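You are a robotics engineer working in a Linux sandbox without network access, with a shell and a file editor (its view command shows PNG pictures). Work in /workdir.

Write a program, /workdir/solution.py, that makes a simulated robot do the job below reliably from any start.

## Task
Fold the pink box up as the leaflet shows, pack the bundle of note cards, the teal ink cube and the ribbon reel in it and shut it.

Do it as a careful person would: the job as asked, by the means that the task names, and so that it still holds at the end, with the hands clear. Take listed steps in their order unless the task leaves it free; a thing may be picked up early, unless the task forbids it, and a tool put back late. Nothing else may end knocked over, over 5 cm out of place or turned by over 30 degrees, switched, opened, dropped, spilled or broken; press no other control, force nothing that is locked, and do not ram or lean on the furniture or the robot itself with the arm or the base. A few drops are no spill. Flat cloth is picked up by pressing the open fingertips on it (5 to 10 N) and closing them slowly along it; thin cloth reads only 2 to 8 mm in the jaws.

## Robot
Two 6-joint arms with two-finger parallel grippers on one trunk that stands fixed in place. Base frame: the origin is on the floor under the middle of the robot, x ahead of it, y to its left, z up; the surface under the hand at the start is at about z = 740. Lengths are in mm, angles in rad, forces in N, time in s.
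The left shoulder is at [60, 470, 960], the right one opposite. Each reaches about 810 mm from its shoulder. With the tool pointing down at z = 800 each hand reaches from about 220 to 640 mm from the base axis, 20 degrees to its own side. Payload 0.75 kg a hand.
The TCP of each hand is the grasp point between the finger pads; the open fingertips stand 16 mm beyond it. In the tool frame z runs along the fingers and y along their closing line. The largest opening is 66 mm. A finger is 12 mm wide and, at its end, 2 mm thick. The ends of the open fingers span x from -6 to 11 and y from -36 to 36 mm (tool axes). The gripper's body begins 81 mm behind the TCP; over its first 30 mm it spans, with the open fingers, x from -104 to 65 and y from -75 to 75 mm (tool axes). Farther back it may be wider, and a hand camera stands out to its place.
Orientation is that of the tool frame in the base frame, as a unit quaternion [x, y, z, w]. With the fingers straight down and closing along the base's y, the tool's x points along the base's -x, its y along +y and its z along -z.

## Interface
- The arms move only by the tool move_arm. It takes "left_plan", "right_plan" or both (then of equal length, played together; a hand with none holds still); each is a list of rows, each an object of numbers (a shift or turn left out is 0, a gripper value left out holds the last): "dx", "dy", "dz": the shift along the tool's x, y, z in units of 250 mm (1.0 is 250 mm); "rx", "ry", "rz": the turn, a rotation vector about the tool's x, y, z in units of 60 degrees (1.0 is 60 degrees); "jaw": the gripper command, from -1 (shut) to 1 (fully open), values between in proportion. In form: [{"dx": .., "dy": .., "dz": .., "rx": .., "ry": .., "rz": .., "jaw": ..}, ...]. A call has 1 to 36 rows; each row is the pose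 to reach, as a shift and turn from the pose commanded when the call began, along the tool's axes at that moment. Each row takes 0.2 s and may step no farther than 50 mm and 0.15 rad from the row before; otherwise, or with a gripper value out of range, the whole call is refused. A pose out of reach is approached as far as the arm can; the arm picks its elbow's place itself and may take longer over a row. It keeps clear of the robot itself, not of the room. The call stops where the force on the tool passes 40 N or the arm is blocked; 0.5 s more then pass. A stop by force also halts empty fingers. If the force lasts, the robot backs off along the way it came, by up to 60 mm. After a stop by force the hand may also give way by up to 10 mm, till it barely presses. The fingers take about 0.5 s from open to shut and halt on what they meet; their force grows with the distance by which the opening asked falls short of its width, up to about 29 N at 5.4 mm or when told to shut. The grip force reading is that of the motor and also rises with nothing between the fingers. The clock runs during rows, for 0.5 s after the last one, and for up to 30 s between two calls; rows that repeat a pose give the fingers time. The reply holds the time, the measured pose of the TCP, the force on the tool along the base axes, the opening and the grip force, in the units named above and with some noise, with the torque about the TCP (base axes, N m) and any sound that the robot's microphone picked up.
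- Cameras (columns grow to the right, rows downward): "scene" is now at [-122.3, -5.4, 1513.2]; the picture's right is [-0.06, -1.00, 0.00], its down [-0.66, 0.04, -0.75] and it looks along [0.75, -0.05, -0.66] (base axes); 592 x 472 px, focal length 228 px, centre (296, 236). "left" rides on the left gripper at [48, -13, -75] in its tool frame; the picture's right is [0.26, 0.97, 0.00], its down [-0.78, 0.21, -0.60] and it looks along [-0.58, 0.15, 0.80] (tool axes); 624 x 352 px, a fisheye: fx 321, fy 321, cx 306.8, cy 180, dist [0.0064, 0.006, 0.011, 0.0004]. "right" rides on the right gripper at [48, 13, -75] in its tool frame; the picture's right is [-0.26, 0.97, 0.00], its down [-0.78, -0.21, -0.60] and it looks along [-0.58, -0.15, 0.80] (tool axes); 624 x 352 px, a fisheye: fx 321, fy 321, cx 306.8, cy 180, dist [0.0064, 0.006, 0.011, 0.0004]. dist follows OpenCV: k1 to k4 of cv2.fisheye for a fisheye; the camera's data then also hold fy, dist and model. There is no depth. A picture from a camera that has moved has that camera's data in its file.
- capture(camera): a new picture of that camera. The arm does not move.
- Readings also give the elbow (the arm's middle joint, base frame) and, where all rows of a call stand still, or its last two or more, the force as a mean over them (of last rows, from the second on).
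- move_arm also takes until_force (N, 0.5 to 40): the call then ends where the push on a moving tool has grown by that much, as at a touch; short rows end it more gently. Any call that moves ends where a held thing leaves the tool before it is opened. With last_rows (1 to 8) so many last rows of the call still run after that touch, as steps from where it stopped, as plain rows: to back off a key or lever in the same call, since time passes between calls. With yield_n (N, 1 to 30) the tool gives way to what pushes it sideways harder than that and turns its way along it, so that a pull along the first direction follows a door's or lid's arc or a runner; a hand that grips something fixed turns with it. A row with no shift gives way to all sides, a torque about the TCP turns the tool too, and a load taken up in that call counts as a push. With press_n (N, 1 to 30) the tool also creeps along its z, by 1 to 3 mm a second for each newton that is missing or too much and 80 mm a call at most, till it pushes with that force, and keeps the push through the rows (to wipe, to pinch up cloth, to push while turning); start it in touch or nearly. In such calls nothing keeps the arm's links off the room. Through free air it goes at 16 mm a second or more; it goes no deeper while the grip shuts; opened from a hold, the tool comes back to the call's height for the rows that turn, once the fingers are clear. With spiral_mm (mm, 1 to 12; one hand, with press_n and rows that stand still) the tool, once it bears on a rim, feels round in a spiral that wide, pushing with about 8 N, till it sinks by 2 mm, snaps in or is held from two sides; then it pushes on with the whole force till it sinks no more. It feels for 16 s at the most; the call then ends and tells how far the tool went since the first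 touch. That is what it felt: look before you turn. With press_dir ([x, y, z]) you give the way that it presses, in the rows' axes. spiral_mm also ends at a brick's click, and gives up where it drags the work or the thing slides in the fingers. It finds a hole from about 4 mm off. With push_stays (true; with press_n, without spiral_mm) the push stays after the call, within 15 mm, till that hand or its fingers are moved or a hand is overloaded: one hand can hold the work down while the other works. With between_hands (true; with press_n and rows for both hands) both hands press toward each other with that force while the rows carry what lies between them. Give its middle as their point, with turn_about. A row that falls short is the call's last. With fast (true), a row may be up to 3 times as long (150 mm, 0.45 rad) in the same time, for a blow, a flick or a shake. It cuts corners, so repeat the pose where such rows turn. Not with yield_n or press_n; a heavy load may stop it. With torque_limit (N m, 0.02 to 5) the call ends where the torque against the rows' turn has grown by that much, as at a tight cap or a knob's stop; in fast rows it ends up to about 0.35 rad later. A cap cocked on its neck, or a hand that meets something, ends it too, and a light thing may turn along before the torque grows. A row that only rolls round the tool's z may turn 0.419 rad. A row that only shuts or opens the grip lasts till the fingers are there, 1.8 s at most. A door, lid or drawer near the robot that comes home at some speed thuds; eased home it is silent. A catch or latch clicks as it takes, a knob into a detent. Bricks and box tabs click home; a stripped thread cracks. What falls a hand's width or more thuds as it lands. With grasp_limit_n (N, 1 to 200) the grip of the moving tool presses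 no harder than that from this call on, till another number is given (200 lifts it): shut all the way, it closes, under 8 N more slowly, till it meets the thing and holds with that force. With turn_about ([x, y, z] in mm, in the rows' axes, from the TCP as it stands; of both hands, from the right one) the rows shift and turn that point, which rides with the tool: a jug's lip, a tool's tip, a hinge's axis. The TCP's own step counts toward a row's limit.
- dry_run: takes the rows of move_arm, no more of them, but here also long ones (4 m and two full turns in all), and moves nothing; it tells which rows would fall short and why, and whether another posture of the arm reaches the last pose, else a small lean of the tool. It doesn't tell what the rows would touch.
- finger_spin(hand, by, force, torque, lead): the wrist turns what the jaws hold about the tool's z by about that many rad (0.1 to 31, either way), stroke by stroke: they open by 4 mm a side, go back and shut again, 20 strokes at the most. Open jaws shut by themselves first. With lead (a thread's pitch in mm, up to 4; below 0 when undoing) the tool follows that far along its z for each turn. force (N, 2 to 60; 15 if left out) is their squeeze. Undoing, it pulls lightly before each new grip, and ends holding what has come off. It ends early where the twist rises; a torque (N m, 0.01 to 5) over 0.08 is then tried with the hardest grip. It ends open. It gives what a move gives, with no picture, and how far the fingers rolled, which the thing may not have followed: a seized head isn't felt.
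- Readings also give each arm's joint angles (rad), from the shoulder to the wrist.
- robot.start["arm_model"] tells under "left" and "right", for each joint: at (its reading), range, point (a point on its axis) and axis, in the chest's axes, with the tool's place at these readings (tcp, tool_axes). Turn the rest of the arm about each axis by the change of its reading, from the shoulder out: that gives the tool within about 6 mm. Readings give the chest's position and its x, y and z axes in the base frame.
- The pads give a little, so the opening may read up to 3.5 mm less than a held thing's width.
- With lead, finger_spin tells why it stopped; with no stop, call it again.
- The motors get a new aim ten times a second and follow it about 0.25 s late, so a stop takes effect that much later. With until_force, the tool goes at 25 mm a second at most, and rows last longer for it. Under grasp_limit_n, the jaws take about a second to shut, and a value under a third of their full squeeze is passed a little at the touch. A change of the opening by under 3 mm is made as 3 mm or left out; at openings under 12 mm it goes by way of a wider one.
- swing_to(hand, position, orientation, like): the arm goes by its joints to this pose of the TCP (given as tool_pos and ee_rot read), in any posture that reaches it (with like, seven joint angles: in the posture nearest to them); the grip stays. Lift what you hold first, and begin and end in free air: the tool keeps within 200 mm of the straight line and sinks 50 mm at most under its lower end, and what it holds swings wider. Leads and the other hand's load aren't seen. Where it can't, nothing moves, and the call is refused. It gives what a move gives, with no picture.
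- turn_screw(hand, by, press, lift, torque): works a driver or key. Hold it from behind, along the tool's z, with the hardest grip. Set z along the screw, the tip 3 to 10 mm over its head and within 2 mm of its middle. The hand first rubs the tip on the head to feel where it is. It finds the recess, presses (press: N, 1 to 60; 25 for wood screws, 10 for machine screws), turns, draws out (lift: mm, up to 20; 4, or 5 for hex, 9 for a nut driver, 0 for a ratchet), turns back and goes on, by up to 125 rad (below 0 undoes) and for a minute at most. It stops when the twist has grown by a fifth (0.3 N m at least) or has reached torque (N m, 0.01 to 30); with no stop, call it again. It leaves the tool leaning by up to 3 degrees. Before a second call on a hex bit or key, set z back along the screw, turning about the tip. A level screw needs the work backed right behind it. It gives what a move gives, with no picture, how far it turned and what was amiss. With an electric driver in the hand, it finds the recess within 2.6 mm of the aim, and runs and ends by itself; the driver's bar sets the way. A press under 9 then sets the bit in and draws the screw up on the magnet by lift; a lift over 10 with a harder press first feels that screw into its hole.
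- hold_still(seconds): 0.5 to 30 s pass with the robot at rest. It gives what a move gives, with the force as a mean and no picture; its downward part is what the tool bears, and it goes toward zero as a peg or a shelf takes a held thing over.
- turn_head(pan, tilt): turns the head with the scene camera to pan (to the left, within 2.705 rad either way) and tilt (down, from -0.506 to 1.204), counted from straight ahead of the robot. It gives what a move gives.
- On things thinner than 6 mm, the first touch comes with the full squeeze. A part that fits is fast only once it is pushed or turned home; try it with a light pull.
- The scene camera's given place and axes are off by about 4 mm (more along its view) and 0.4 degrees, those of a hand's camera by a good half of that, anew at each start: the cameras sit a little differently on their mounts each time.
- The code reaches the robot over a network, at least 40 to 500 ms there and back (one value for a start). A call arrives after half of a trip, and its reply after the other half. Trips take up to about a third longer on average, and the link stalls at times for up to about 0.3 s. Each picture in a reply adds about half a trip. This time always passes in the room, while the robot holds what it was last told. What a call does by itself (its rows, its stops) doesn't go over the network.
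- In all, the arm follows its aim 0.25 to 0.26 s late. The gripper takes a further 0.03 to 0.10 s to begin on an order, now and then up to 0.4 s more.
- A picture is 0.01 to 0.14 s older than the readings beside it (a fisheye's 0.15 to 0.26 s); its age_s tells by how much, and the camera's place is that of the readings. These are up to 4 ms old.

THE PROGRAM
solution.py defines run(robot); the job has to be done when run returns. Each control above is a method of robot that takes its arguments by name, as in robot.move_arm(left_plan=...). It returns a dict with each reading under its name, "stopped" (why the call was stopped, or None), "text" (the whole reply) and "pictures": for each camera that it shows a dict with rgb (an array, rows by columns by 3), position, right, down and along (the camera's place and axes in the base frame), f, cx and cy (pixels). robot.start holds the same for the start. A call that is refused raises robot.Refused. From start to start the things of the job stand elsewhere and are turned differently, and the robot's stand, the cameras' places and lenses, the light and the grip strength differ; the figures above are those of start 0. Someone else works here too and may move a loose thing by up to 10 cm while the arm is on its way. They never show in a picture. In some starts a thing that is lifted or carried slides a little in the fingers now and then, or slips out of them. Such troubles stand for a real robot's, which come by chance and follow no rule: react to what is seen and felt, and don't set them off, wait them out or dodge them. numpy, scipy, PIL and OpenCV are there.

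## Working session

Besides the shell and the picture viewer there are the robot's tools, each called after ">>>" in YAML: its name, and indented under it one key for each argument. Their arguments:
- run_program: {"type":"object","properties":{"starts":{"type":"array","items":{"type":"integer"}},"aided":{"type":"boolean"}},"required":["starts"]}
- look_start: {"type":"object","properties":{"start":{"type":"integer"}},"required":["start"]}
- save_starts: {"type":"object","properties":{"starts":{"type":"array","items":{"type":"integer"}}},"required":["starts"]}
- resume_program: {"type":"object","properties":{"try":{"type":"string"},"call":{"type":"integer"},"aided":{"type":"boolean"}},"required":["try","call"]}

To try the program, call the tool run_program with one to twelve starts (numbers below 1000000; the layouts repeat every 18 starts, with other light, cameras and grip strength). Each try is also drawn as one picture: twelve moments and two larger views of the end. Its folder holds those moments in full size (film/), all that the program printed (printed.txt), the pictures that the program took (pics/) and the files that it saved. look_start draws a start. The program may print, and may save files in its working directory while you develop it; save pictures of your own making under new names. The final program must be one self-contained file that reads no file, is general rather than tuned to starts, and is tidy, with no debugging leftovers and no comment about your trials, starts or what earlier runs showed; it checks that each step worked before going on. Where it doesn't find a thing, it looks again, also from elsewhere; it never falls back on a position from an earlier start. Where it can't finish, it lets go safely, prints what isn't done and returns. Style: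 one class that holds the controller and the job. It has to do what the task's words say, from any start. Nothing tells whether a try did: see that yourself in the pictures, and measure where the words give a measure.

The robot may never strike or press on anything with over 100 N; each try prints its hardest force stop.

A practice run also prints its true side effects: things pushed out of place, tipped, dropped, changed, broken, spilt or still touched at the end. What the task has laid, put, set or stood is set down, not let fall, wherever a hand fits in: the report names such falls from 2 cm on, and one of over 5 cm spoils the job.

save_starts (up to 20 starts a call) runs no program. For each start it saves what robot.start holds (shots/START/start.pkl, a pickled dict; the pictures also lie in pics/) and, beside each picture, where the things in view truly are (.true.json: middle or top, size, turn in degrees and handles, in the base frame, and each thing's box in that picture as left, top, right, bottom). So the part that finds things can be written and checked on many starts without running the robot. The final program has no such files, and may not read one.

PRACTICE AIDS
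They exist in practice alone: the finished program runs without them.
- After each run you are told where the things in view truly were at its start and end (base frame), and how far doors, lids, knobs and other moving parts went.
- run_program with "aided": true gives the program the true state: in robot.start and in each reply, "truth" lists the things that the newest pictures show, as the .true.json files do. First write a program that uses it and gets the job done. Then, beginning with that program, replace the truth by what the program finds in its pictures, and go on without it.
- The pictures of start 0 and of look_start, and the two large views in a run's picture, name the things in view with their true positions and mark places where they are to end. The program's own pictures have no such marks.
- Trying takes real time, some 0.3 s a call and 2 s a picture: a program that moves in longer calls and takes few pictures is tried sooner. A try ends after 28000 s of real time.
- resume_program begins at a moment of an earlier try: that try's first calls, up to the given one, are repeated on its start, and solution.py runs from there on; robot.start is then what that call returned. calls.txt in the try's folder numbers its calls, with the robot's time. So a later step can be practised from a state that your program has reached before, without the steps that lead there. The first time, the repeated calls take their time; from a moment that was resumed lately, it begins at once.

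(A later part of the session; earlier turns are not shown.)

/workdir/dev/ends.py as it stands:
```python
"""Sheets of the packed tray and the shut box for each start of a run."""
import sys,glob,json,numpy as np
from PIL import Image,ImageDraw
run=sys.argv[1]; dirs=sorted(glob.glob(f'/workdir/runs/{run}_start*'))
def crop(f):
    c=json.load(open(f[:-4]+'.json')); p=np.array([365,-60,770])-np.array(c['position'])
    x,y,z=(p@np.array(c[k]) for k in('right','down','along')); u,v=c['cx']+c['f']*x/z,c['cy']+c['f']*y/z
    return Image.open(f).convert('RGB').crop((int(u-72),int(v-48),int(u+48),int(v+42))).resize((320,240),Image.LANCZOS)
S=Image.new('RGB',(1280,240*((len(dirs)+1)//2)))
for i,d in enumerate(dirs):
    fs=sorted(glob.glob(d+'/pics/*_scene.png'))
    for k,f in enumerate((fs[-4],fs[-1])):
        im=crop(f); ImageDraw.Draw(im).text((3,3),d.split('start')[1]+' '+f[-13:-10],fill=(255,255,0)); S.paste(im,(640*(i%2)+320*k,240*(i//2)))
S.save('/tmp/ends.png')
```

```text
truly, at the start (base frame, mm): pink box middle [357.0, -197.0, 741.0], turned -149.0 degrees; bundle of note cards middle [551.0, 75.0, 757.0], turned -119.0 degrees; pink box inside top [357.0, -199.0, 743.0], turned -149.0 degrees; teal ink cube middle [471.0, 120.0, 757.0], turned -119.0 degrees; ribbon reel middle [404.0, 157.0, 757.0], turned -119.0 degrees; pink box back wall middle [413.0, -290.0, 741.0], turned to -0.0 degrees (shut 90.0, open 0.0); pink box right side middle [255.0, -258.0, 741.0], turned to -0.0 degrees (shut 90.0, open 0.0); pink box right back ear middle [311.0, -350.0, 741.0], turned to 0.0 degrees (shut 90.0, open 0.0); pink box front wall middle [301.0, -105.0, 741.0], turned to -0.0 degrees (shut 90.0, open 0.0); pink box left side middle [458.0, -136.0, 741.0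], turned to 0.0 degrees (shut 90.0, open 0.0); pink box right front ear middle [200.0, -166.0, 741.0], turned to -0.0 degrees (shut 90.0, open 0.0); pink box wall top middle [285.0, -79.0, 741.0], turned to -0.0 degrees (shut 90.0, open 0.0); pink box left back ear middle [513.0, -228.0, 741.0], turned to 0.0 degrees (shut 90.0, open 0.0); pink box lid middle [466.0, -378.0, 741.0], turned to 0.0 degrees (shut 90.0, open 0.0); pink box inner wall middle [270.0, -54.0, 741.0], turned to -0.0 degrees (shut 90.0, open 0.0); pink box left front ear middle [402.0, -44.0, 741.0], turned to -0.0 degrees (shut 90.0, open 0.0)
truly, at the end (base frame, mm): pink box middle [348.0, -82.0, 741.0], turned 179.0 degrees; bundle of note cards middle [380.0, -68.0, 751.0], turned 179.0 degrees; teal ink cube middle [313.0, -51.0, 751.0], turned 179.0 degrees; folded yellow t-shirt middle [381.0, 411.0, 792.0], turned -90.0 degrees; folded yellow t-shirt middle [387.0, 405.0, 771.0], turned -89.0 degrees; folded yellow t-shirt middle [390.0, 410.0, 750.0], turned -91.0 degrees; teal letter peg middle [407.0, -767.0, 762.0], turned -90.0 degrees; purple letter peg middle [473.0, -767.0, 762.0], turned -90.0 degrees; brown letter peg middle [407.0, -807.0, 762.0], turned -90.0 degrees; pink box leaflet middle [724.0, -383.0, 873.0], turned -76.0 degrees; yellow letter peg middle [473.0, -807.0, 762.0], turned -90.0 degrees; order board middle [484.0, 113.0, 744.0], turned -119.0 degrees; red letter peg middle [407.0, -847.0, 762.0], turned -90.0 degrees; pink box lid middle [348.0, -89.0, 792.0], turned to 94.1 degrees (shut 90.0, open 0.0); grey letter peg middle [473.0, -847.0, 762.0], turned -90.0 degrees; letter rack middle [440.0, -847.0, 749.0], turned -90.0 degrees
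truly, parts that move: pink box back wall turns from 90 (shut) to 0 (open) degrees: -0 at the start, -1.9 to 90.5 on the way, 87.7 at the end; pink box right side turns from 90 (shut) to 0 (open) degrees: -0 at the start, -0 to 147 on the way, 89.6 at the end; pink box right back ear turns from 90 (shut) to 0 (open) degrees: 0 at the start, -28.5 to 147 on the way, 89.5 at the end; pink box front wall turns from 90 (shut) to 0 (open) degrees: -0 at the start, -1.8 to 90.8 on the way, 89.6 at the end; pink box left side turns from 90 (shut) to 0 (open) degrees: 0 at the start, 0 to 143 on the way, 89.6 at the end; pink box right front ear turns from 90 (shut) to 0 (open) degrees: -0 at the start, -28.5 to 146.9 on the way, 89.6 at the end; pink box wall top turns from 90 (shut) to 0 (open) degrees: -0 at the start, -0.3 to 97.1 on the way, 80.1 at the end; pink box left back ear turns from 90 (shut) to 0 (open) degrees: 0 at the start, -18.3 to 147.6 on the way, 89.5 at the end
The box is folded, packed and shut.

start 169: the program ran to its end; ended at 1419 s after 645 calls; force stops 0; side effects: none; picture: runs/097_start169/film.png
truly, at the start (base frame, mm): pink box middle [353.0, -170.0, 741.0], turned -180.0 degrees; bundle of note cards middle [556.0, 158.0, 757.0], turned -77.0 degrees; pink box inside top [353.0, -171.0, 743.0], turned -180.0 degrees; teal ink cube middle [467.0, 137.0, 757.0], turned -77.0 degrees; ribbon reel middle [393.0, 119.0, 757.0], turned -77.0 degrees; pink box front wall middle [352.0, -61.0, 741.0], turned to -0.0 degrees (shut 90.0, open 0.0); folded yellow t-shirt middle [381.0, 361.0, 792.0], turned -90.0 degrees; pink box wall top middle [352.0, -31.0, 741.0], turned to -0.0 degrees (shut 90.0, open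 0.0); pink box right side middle [235.0, -170.0, 741.0], turned to 0.0 degrees (shut 90.0, open 0.0); pink box right front ear middle [234.0, -63.0, 741.0], turned to -0.0 degrees (shut 90.0, open 0.0); pink box inner wall middle [352.0, -2.0, 741.0], turned to -0.0 degrees (shut 90.0, open 0.0); folded yellow t-shirt middle [387.0, 355.0, 771.0], turned -89.0 degrees; pink box left side middle [471.0, -169.0, 741.0], turned to 0.0 degrees (shut 90.0, open 0.0); pink box back wall middle [353.0, -278.0, 741.0], turned to -0.0 degrees (shut 90.0, open 0.0); pink box left front ear middle [470.0, -62.0, 741.0], turned to -0.0 degrees (shut 90.0, open 0.0); folded yellow t-shirt middle [390.0, 359.0, 750.0], turned -91.0 degrees
truly, at the end (base frame, mm): pink box middle [347.0, -76.0, 741.0], turned 178.0 degrees; bundle of note cards middle [379.0, -64.0, 751.0], turned 178.0 degrees; teal ink cube middle [312.0, -42.0, 751.0], turned 177.0 degrees; folded yellow t-shirt middle [381.0, 361.0, 792.0], turned -90.0 degrees; folded yellow t-shirt middle [387.0, 355.0, 771.0], turned -89.0 degrees; folded yellow t-shirt middle [390.0, 359.0, 750.0], turned -91.0 degrees; pink box leaflet middle [692.0, -411.0, 873.0], turned -98.0 degrees; order board middle [481.0, 140.0, 744.0], turned -77.0 degrees; teal letter peg middle [407.0, -817.0, 762.0], turned -90.0 degrees; purple letter peg middle [473.0, -817.0, 762.0], turned -90.0 degrees; brown letter peg middle [407.0, -857.0, 762.0], turned -90.0 degrees; pink box wall top middle [350.0, 2.0, 795.0], turned to 79.8 degrees (shut 90.0, open 0.0); pink box right front ear middle [288.0, 5.0, 768.0], turned to 89.6 degrees (shut 90.0, open 0.0); pink box front wall middle [350.0, 6.0, 768.0], turned to 89.6 degrees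 (shut 90.0, open 0.0); yellow letter peg middle [473.0, -857.0, 762.0], turned -90.0 degrees; pink box lid middle [347.0, -83.0, 794.0], turned to 92.9 degrees (shut 90.0, open 0.0)
truly, parts that move: pink box front wall turns from 90 (shut) to 0 (open) degrees: -0 at the start, -1.5 to 90.6 on the way, 89.6 at the end; pink box wall top turns from 90 (shut) to 0 (open) degrees: -0 at the start, -0.7 to 97.4 on the way, 79.8 at the end; pink box right side turns from 90 (shut) to 0 (open) degrees: 0 at the start, 0 to 146.9 on the way, 89.4 at the end; pink box right front ear turns from 90 (shut) to 0 (open) degrees: -0 at the start, -28.1 to 148 on the way, 89.6 at the end; pink box inner wall turns from 90 (shut) to 0 (open) degrees: -0 at the start, -1.5 to 109.1 on the way, 99.3 at the end; pink box left side turns from 90 (shut) to 0 (open) degrees: 0 at the start, 0 to 143 on the way, 89.4 at the end; pink box back wall turns from 90 (shut) to 0 (open) degrees: -0 at the start, -0.6 to 90.5 on the way, 87.6 at the end; pink box left front ear turns from 90 (shut) to 0 (open) degrees: -0 at the start, -18.5 to 145.6 on the way, 89.6 at the end
lift the front wall: the panel does not come up
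The box is folded, packed and shut.

start 170: the program ran to its end; ended at 1271 s after 538 calls; force stops 0; side effects: none; picture: runs/097_start170/film.png
truly, at the start (base frame, mm): pink box middle [418.0, -72.0, 741.0], turned 173.0 degrees; bundle of note cards middle [489.0, 217.0, 757.0], turned -92.0 degrees; pink box inside top [418.0, -74.0, 743.0], turned 173.0 degrees; teal ink cube middle [397.0, 220.0, 757.0], turned -92.0 degrees; ribbon reel middle [321.0, 222.0, 757.0], turned -92.0 degrees; order board middle [411.0, 219.0, 744.0], turned -92.0 degrees; pink box right side middle [300.0, -58.0, 741.0], turned to 0.0 degrees (shut 90.0, open 0.0); pink box right back ear middle [288.0, -165.0, 741.0], turned to 0.0 degrees (shut 90.0, open 0.0); pink box back wall middle [405.0, -180.0, 741.0], turned to -0.0 degrees (shut 90.0, open 0.0); folded yellow t-shirt middle [431.0, 461.0, 792.0], turned -90.0 degrees; pink box right front ear middle [313.0, 49.0, 741.0], turned to -0.0 degrees (shut 90.0, open 0.0); pink box front wall middle [431.0, 35.0, 741.0], turned to -0.0 degrees (shut 90.0, open 0.0); pink box inner wall middle [438.0, 94.0, 741.0], turned to -0.0 degrees (shut 90.0, open 0.0); folded yellow t-shirt middle [437.0, 455.0, 771.0], turned -89.0 degrees; pink box wall top middle [434.0, 65.0, 741.0], turned to -0.0 degrees (shut 90.0, open 0.0); folded yellow t-shirt middle [440.0, 459.0, 750.0], turned -91.0 degrees
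truly, at the end (base frame, mm): pink box middle [346.0, -71.0, 741.0], turned -180.0 degrees; bundle of note cards middle [378.0, -58.0, 751.0], turned -180.0 degrees; teal ink cube middle [311.0, -40.0, 751.0], turned -180.0 degrees; folded yellow t-shirt middle [431.0, 461.0, 792.0], turned -90.0 degrees; folded yellow t-shirt middle [437.0, 455.0, 771.0], turned -89.0 degrees; folded yellow t-shirt middle [440.0, 459.0, 750.0], turned -91.0 degrees; order board middle [411.0, 219.0, 744.0], turned -92.0 degrees; teal letter peg middle [457.0, -717.0, 762.0], turned -90.0 degrees; purple letter peg middle [523.0, -717.0, 762.0], turned -90.0 degrees; brown letter peg middle [457.0, -758.0, 762.0], turned -90.0 degrees; yellow letter peg middle [523.0, -758.0, 762.0], turned -90.0 degrees; pink box back wall middle [347.0, -154.0, 768.0], turned to 87.7 degrees (shut 90.0, open 0.0); red letter peg middle [457.0, -798.0, 762.0], turned -90.0 degrees; letter rack middle [490.0, -798.0, 749.0], turned -90.0 degrees; grey letter peg middle [523.0, -798.0, 762.0], turned -90.0 degrees; pink letter peg middle [457.0, -838.0, 762.0], turned -90.0 degrees
truly, parts that move: pink box right side turns from 90 (shut) to 0 (open) degrees: 0 at the start, 0 to 146.6 on the way, 89.6 at the end; pink box right back ear turns from 90 (shut) to 0 (open) degrees: 0 at the start, -27.9 to 148.1 on the way, 89.5 at the end; pink box back wall turns from 90 (shut) to 0 (open) degrees: -0 at the start, -0.8 to 90.5 on the way, 87.7 at the end; pink box right front ear turns from 90 (shut) to 0 (open) degrees: -0 at the start, -27.9 to 146.3 on the way, 89.6 at the end; pink box front wall turns from 90 (shut) to 0 (open) degrees: -0 at the start, -3.9 to 90.8 on the way, 89.6 at the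 end; pink box inner wall turns from 90 (shut) to 0 (open) degrees: -0 at the start, -1.5 to 109.3 on the way, 99.1 at the end; pink box wall top turns from 90 (shut) to 0 (open) degrees: -0 at the start, -0.7 to 97.1 on the way, 80 at the end; pink box left side turns from 90 (shut) to 0 (open) degrees: 0 at the start, 0 to 142.7 on the way, 89.6 at the end
The box is folded, packed and shut.

start 171: the program ran to its end; ended at 1204 s after 521 calls; force stops 0; side effects: none; picture: runs/097_start171/film.png
truly, at the start (base frame, mm): pink box middle [447.0, -171.0, 741.0], turned -166.0 degrees; bundle of note cards middle [493.0, 171.0, 757.0], turned -89.0 degrees; pink box inside top [447.0, -172.0, 743.0], turned -166.0 degrees; teal ink cube middle [401.0, 170.0, 757.0], turned -89.0 degrees; ribbon reel middle [325.0, 169.0, 757.0], turned -89.0 degrees; order board middle [415.0, 170.0, 744.0], turned -89.0 degrees; folded yellow t-shirt middle [431.0, 361.0, 792.0], turned -90.0 degrees; folded yellow t-shirt middle [437.0, 355.0, 771.0], turned -89.0 degrees; folded yellow t-shirt middle [440.0, 360.0, 750.0], turned -91.0 degrees; pink box inner wall middle [405.0, -8.0, 741.0], turned to -0.0 degrees (shut 90.0, open 0.0); pink box right front ear middle [306.0, -96.0, 741.0], turned to -0.0 degrees (shut 90.0, open 0.0); pink box wall top middle [412.0, -37.0, 741.0], turned to -0.0 degrees (shut 90.0, open 0.0); pink box right side middle [332.0, -200.0, 741.0], turned to 0.0 degrees (shut 90.0, open 0.0); pink box front wall middle [420.0, -66.0, 741.0], turned to -0.0 degrees (shut 90.0, open 0.0); pink box left front ear middle [534.0, -37.0, 741.0], turned to -0.0 degrees (shut 90.0, open 0.0); pink box right back ear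 middle [359.0, -304.0, 741.0], turned to 0.0 degrees (shut 90.0, open 0.0)
truly, at the end (base frame, mm): pink box middle [345.0, -74.0, 741.0], turned 179.0 degrees; bundle of note cards middle [378.0, -64.0, 751.0], turned 178.0 degrees; teal ink cube middle [311.0, -42.0, 751.0], turned 176.0 degrees; folded yellow t-shirt middle [431.0, 361.0, 792.0], turned -90.0 degrees; folded yellow t-shirt middle [437.0, 355.0, 771.0], turned -89.0 degrees; folded yellow t-shirt middle [440.0, 360.0, 750.0], turned -91.0 degrees; order board middle [415.0, 170.0, 744.0], turned -89.0 degrees; pink box back wall middle [343.0, -157.0, 768.0], turned to 87.7 degrees (shut 90.0, open 0.0); teal letter peg middle [457.0, -817.0, 762.0], turned -90.0 degrees; pink box leaflet middle [752.0, -462.0, 873.0], turned -92.0 degrees; purple letter peg middle [523.0, -817.0, 762.0], turned -90.0 degrees; pink box wall top middle [346.0, 4.0, 795.0], turned to 80.2 degrees (shut 90.0, open 0.0); pink box lid middle [345.0, -81.0, 792.0], turned to 94.1 degrees (shut 90.0, open 0.0); pink box right front ear middle [284.0, 5.0, 768.0], turned to 89.6 degrees (shut 90.0, open 0.0); pink box front wall middle [346.0, 7.0, 768.0], turned to 89.6 degrees (shut 90.0, open 0.0); brown letter peg middle [457.0, -857.0, 762.0], turned -90.0 degrees
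truly, parts that move: pink box inner wall turns from 90 (shut) to 0 (open) degrees: -0 at the start, -1.5 to 110.3 on the way, 98.9 at the end; pink box right front ear turns from 90 (shut) to 0 (open) degrees: -0 at the start, -27.9 to 146.5 on the way, 89.6 at the end; pink box wall top turns from 90 (shut) to 0 (open) degrees: -0 at the start, -0.2 to 97.2 on the way, 80.2 at the end; pink box right side turns from 90 (shut) to 0 (open) degrees: 0 at the start, 0 to 146.7 on the way, 89.6 at the end; pink box front wall turns from 90 (shut) to 0 (open) degrees: -0 at the start, -2.2 to 90.8 on the way, 89.6 at the end; pink box left front ear turns from 90 (shut) to 0 (open) degrees: -0 at the start, -17 to 144.7 on the way, 89.6 at the end; pink box right back ear turns from 90 (shut) to 0 (open) degrees: 0 at the start, -27.9 to 146.8 on the way, 89.5 at the end; pink box right lid wing turns from 90 (shut) to 0 (open) degrees: 0 at the start, 0 to 152.7 on the way, 89 at the end
The box is folded, packed and shut.

start 172: the program ran to its end; ended at 1389 s after 544 calls; force stops 0; side effects: none; picture: runs/097_start172/film.png
truly, at the start (base frame, mm): pink box middle [367.0, -301.0, 741.0], turned 176.0 degrees; bundle of note cards middle [473.0, 83.0, 757.0], turned -86.0 degrees; pink box inside top [367.0, -302.0, 743.0], turned 176.0 degrees; teal ink cube middle [381.0, 77.0, 757.0], turned -86.0 degrees; ribbon reel middle [305.0, 71.0, 757.0], turned -86.0 degrees; pink box front wall middle [374.0, -193.0, 741.0], turned to -0.0 degrees (shut 90.0, open 0.0); pink box wall top middle [376.0, -163.0, 741.0], turned to -0.0 degrees (shut 90.0, open 0.0); pink box inner wall middle [378.0, -133.0, 741.0], turned to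 -0.0 degrees (shut 90.0, open 0.0); pink box right front ear middle [256.0, -186.0, 741.0], turned to -0.0 degrees (shut 90.0, open 0.0); pink box left front ear middle [492.0, -201.0, 741.0], turned to -0.0 degrees (shut 90.0, open 0.0); pink box right side middle [249.0, -293.0, 741.0], turned to 0.0 degrees (shut 90.0, open 0.0); order board middle [395.0, 78.0, 744.0], turned -86.0 degrees; pink box left side middle [485.0, -308.0, 741.0], turned to 0.0 degrees (shut 90.0, open 0.0); pink box back wall middle [360.0, -409.0, 741.0], turned to -0.0 degrees (shut 90.0, open 0.0); folded yellow t-shirt middle [381.0, 311.0, 792.0], turned -90.0 degrees; pink box right back ear middle [243.0, -401.0, 741.0], turned to 0.0 degrees (shut 90.0, open 0.0)
truly, at the end (base frame, mm): pink box middle [352.0, -74.0, 741.0], turned 179.0 degrees; bundle of note cards middle [381.0, -62.0, 751.0], turned 177.0 degrees; teal ink cube middle [314.0, -43.0, 751.0], turned 179.0 degrees; folded yellow t-shirt middle [381.0, 311.0, 792.0], turned -90.0 degrees; folded yellow t-shirt middle [387.0, 305.0, 771.0], turned -89.0 degrees; folded yellow t-shirt middle [390.0, 309.0, 750.0], turned -91.0 degrees; order board middle [395.0, 77.0, 744.0], turned -86.0 degrees; pink box leaflet middle [759.0, -502.0, 873.0], turned -90.0 degrees; pink box wall top middle [353.0, 4.0, 795.0], turned to 80.2 degrees (shut 90.0, open 0.0); pink box lid middle [351.0, -81.0, 792.0], turned to 94.1 degrees (shut 90.0, open 0.0); pink box right front ear middle [291.0, 5.0, 768.0], turned to 89.6 degrees (shut 90.0, open 0.0); teal letter peg middle [407.0, -867.0, 762.0], turned -90.0 degrees; pink box front wall middle [353.0, 8.0, 768.0], turned to 89.6 degrees (shut 90.0, open 0.0); pink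 box inner wall middle [353.0, 1.0, 770.0], turned to 99.4 degrees (shut 90.0, open 0.0)
truly, parts that move: pink box front wall turns from 90 (shut) to 0 (open) degrees: -0 at the start, -2.3 to 90.8 on the way, 89.6 at the end; pink box wall top turns from 90 (shut) to 0 (open) degrees: -0 at the start, -0.3 to 97 on the way, 80.2 at the end; pink box inner wall turns from 90 (shut) to 0 (open) degrees: -0 at the start, -0 to 109.3 on the way, 99.4 at the end; pink box right front ear turns from 90 (shut) to 0 (open) degrees: -0 at the start, -27.9 to 147.2 on the way, 89.6 at the end; pink box left front ear turns from 90 (shut) to 0 (open) degrees: -0 at the start, -16 to 144.4 on the way, 89.6 at the end; pink box right side turns from 90 (shut) to 0 (open) degrees: 0 at the start, 0 to 146.8 on the way, 89.6 at the end; pink box left side turns from 90 (shut) to 0 (open) degrees: 0 at the start, 0 to 142.1 on the way, 89.6 at the end; pink box back wall turns from 90 (shut) to 0 (open) degrees: -0 at the start, -0.3 to 90.5 on the way, 87.7 at the end
The box is folded, packed and shut.

start 173: the program ran to its end; ended at 1295 s after 573 calls; force stops 0; side effects: none; picture: runs/097_start173/film.png
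truly, at the start (base frame, mm): pink box middle [363.0, -128.0, 741.0], turned -166.0 degrees; bundle of note cards middle [544.0, 159.0, 757.0], turned -107.0 degrees; pink box inside top [364.0, -130.0, 743.0], turned -166.0 degrees; teal ink cube middle [456.0, 185.0, 757.0], turned -107.0 degrees; ribbon reel middle [383.0, 207.0, 757.0], turned -107.0 degrees; pink box front wall middle [337.0, -23.0, 741.0], turned to -0.0 degrees (shut 90.0, open 0.0); pink box wall top middle [329.0, 6.0, 741.0], turned to -0.0 degrees (shut 90.0, open 0.0); pink box right side middle [249.0, -157.0, 741.0], turned to 0.0 degrees (shut 90.0, open 0.0); pink box right front ear middle [223.0, -53.0, 741.0], turned to -0.0 degrees (shut 90.0, open 0.0); pink box inner wall middle [322.0, 34.0, 741.0], turned to -0.0 degrees (shut 90.0, open 0.0); pink box left side middle [478.0, -99.0, 741.0], turned to 0.0 degrees (shut 90.0, open 0.0); pink box back wall middle [390.0, -233.0, 741.0], turned to -0.0 degrees (shut 90.0, open 0.0); pink box left front ear middle [451.0, 5.0, 741.0], turned to -0.0 degrees (shut 90.0, open 0.0); pink box right back ear middle [275.0, -261.0, 741.0], turned to 0.0 degrees (shut 90.0, open 0.0); pink box left back ear middle [504.0, -204.0, 741.0], turned to 0.0 degrees (shut 90.0, open 0.0); order board middle [469.0, 181.0, 744.0], turned -107.0 degrees
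truly, at the end (base frame, mm): pink box middle [353.0, -86.0, 741.0], turned 179.0 degrees; bundle of note cards middle [385.0, -75.0, 751.0], turned 178.0 degrees; teal ink cube middle [318.0, -54.0, 751.0], turned 179.0 degrees; folded yellow t-shirt middle [381.0, 411.0, 792.0], turned -90.0 degrees; folded yellow t-shirt middle [387.0, 405.0, 771.0], turned -89.0 degrees; folded yellow t-shirt middle [390.0, 410.0, 750.0], turned -91.0 degrees; order board middle [469.0, 181.0, 744.0], turned -107.0 degrees; teal letter peg middle [407.0, -767.0, 762.0], turned -90.0 degrees; purple letter peg middle [473.0, -767.0, 762.0], turned -90.0 degrees; brown letter peg middle [407.0, -807.0, 762.0], turned -90.0 degrees; yellow letter peg middle [473.0, -807.0, 762.0], turned -90.0 degrees; pink box leaflet middle [732.0, -369.0, 873.0], turned -100.0 degrees; red letter peg middle [407.0, -847.0, 762.0], turned -90.0 degrees; pink box lid middle [352.0, -93.0, 792.0], turned to 94.1 degrees (shut 90.0, open 0.0); grey letter peg middle [473.0, -847.0, 762.0], turned -90.0 degrees; letter rack middle [440.0, -847.0, 749.0], turned -90.0 degrees
truly, parts that move: pink box front wall turns from 90 (shut) to 0 (open) degrees: -0 at the start, -2.4 to 90.8 on the way, 89.6 at the end; pink box wall top turns from 90 (shut) to 0 (open) degrees: -0 at the start, -0.8 to 97.2 on the way, 79.1 at the end; pink box right side turns from 90 (shut) to 0 (open) degrees: 0 at the start, 0 to 147.1 on the way, 89.6 at the end; pink box right front ear turns from 90 (shut) to 0 (open) degrees: -0 at the start, -28.9 to 146.6 on the way, 89.6 at the end; pink box inner wall turns from 90 (shut) to 0 (open) degrees: -0 at the start, -1.5 to 109.9 on the way, 100 at the end; pink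 box left side turns from 90 (shut) to 0 (open) degrees: 0 at the start, 0 to 142.1 on the way, 89.6 at the end; pink box back wall turns from 90 (shut) to 0 (open) degrees: -0 at the start, -0.3 to 90.5 on the way, 87.7 at the end; pink box left front ear turns from 90 (shut) to 0 (open) degrees: -0 at the start, -16.1 to 145.2 on the way, 89.6 at the end
The box is folded, packed and shut.
```

```bash
cd /workdir; python3 dev/ends.py 097; cat runs/097_start165/printed.txt; ls runs/097_start165 runs/097_start165/film; ls runs/097_start165/pics | wc -l
```

```text
turn in an ear: the box is not as it should be
turn in an ear: the box is not as it should be
turn in an ear: the box is not as it should be
turn in an ear: the box is not as it should be
letting go: a pose was out of reach
turn in an ear: the box is not as it should be
turn in an ear: the box is not as it should be
Not done: turn in an ear, lift the front wall, roll in the inner wall, lift the back wall, fold in a wing, fold in the flap, pack the bundle of note cards, pack the teal ink cube, pack the ribbon reel, shut the lid
runs/097_start165:
calls.txt
film
film.png
pics
printed.txt
solution.py

runs/097_start165/film:
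00_0s.png
01_33s.png
02_87s.png
03_119s.png
04_208s.png
05_291s.png
06_380s.png
07_433s.png
08_516s.png
09_558s.png
10_624s.png
11_641s.png
158
```

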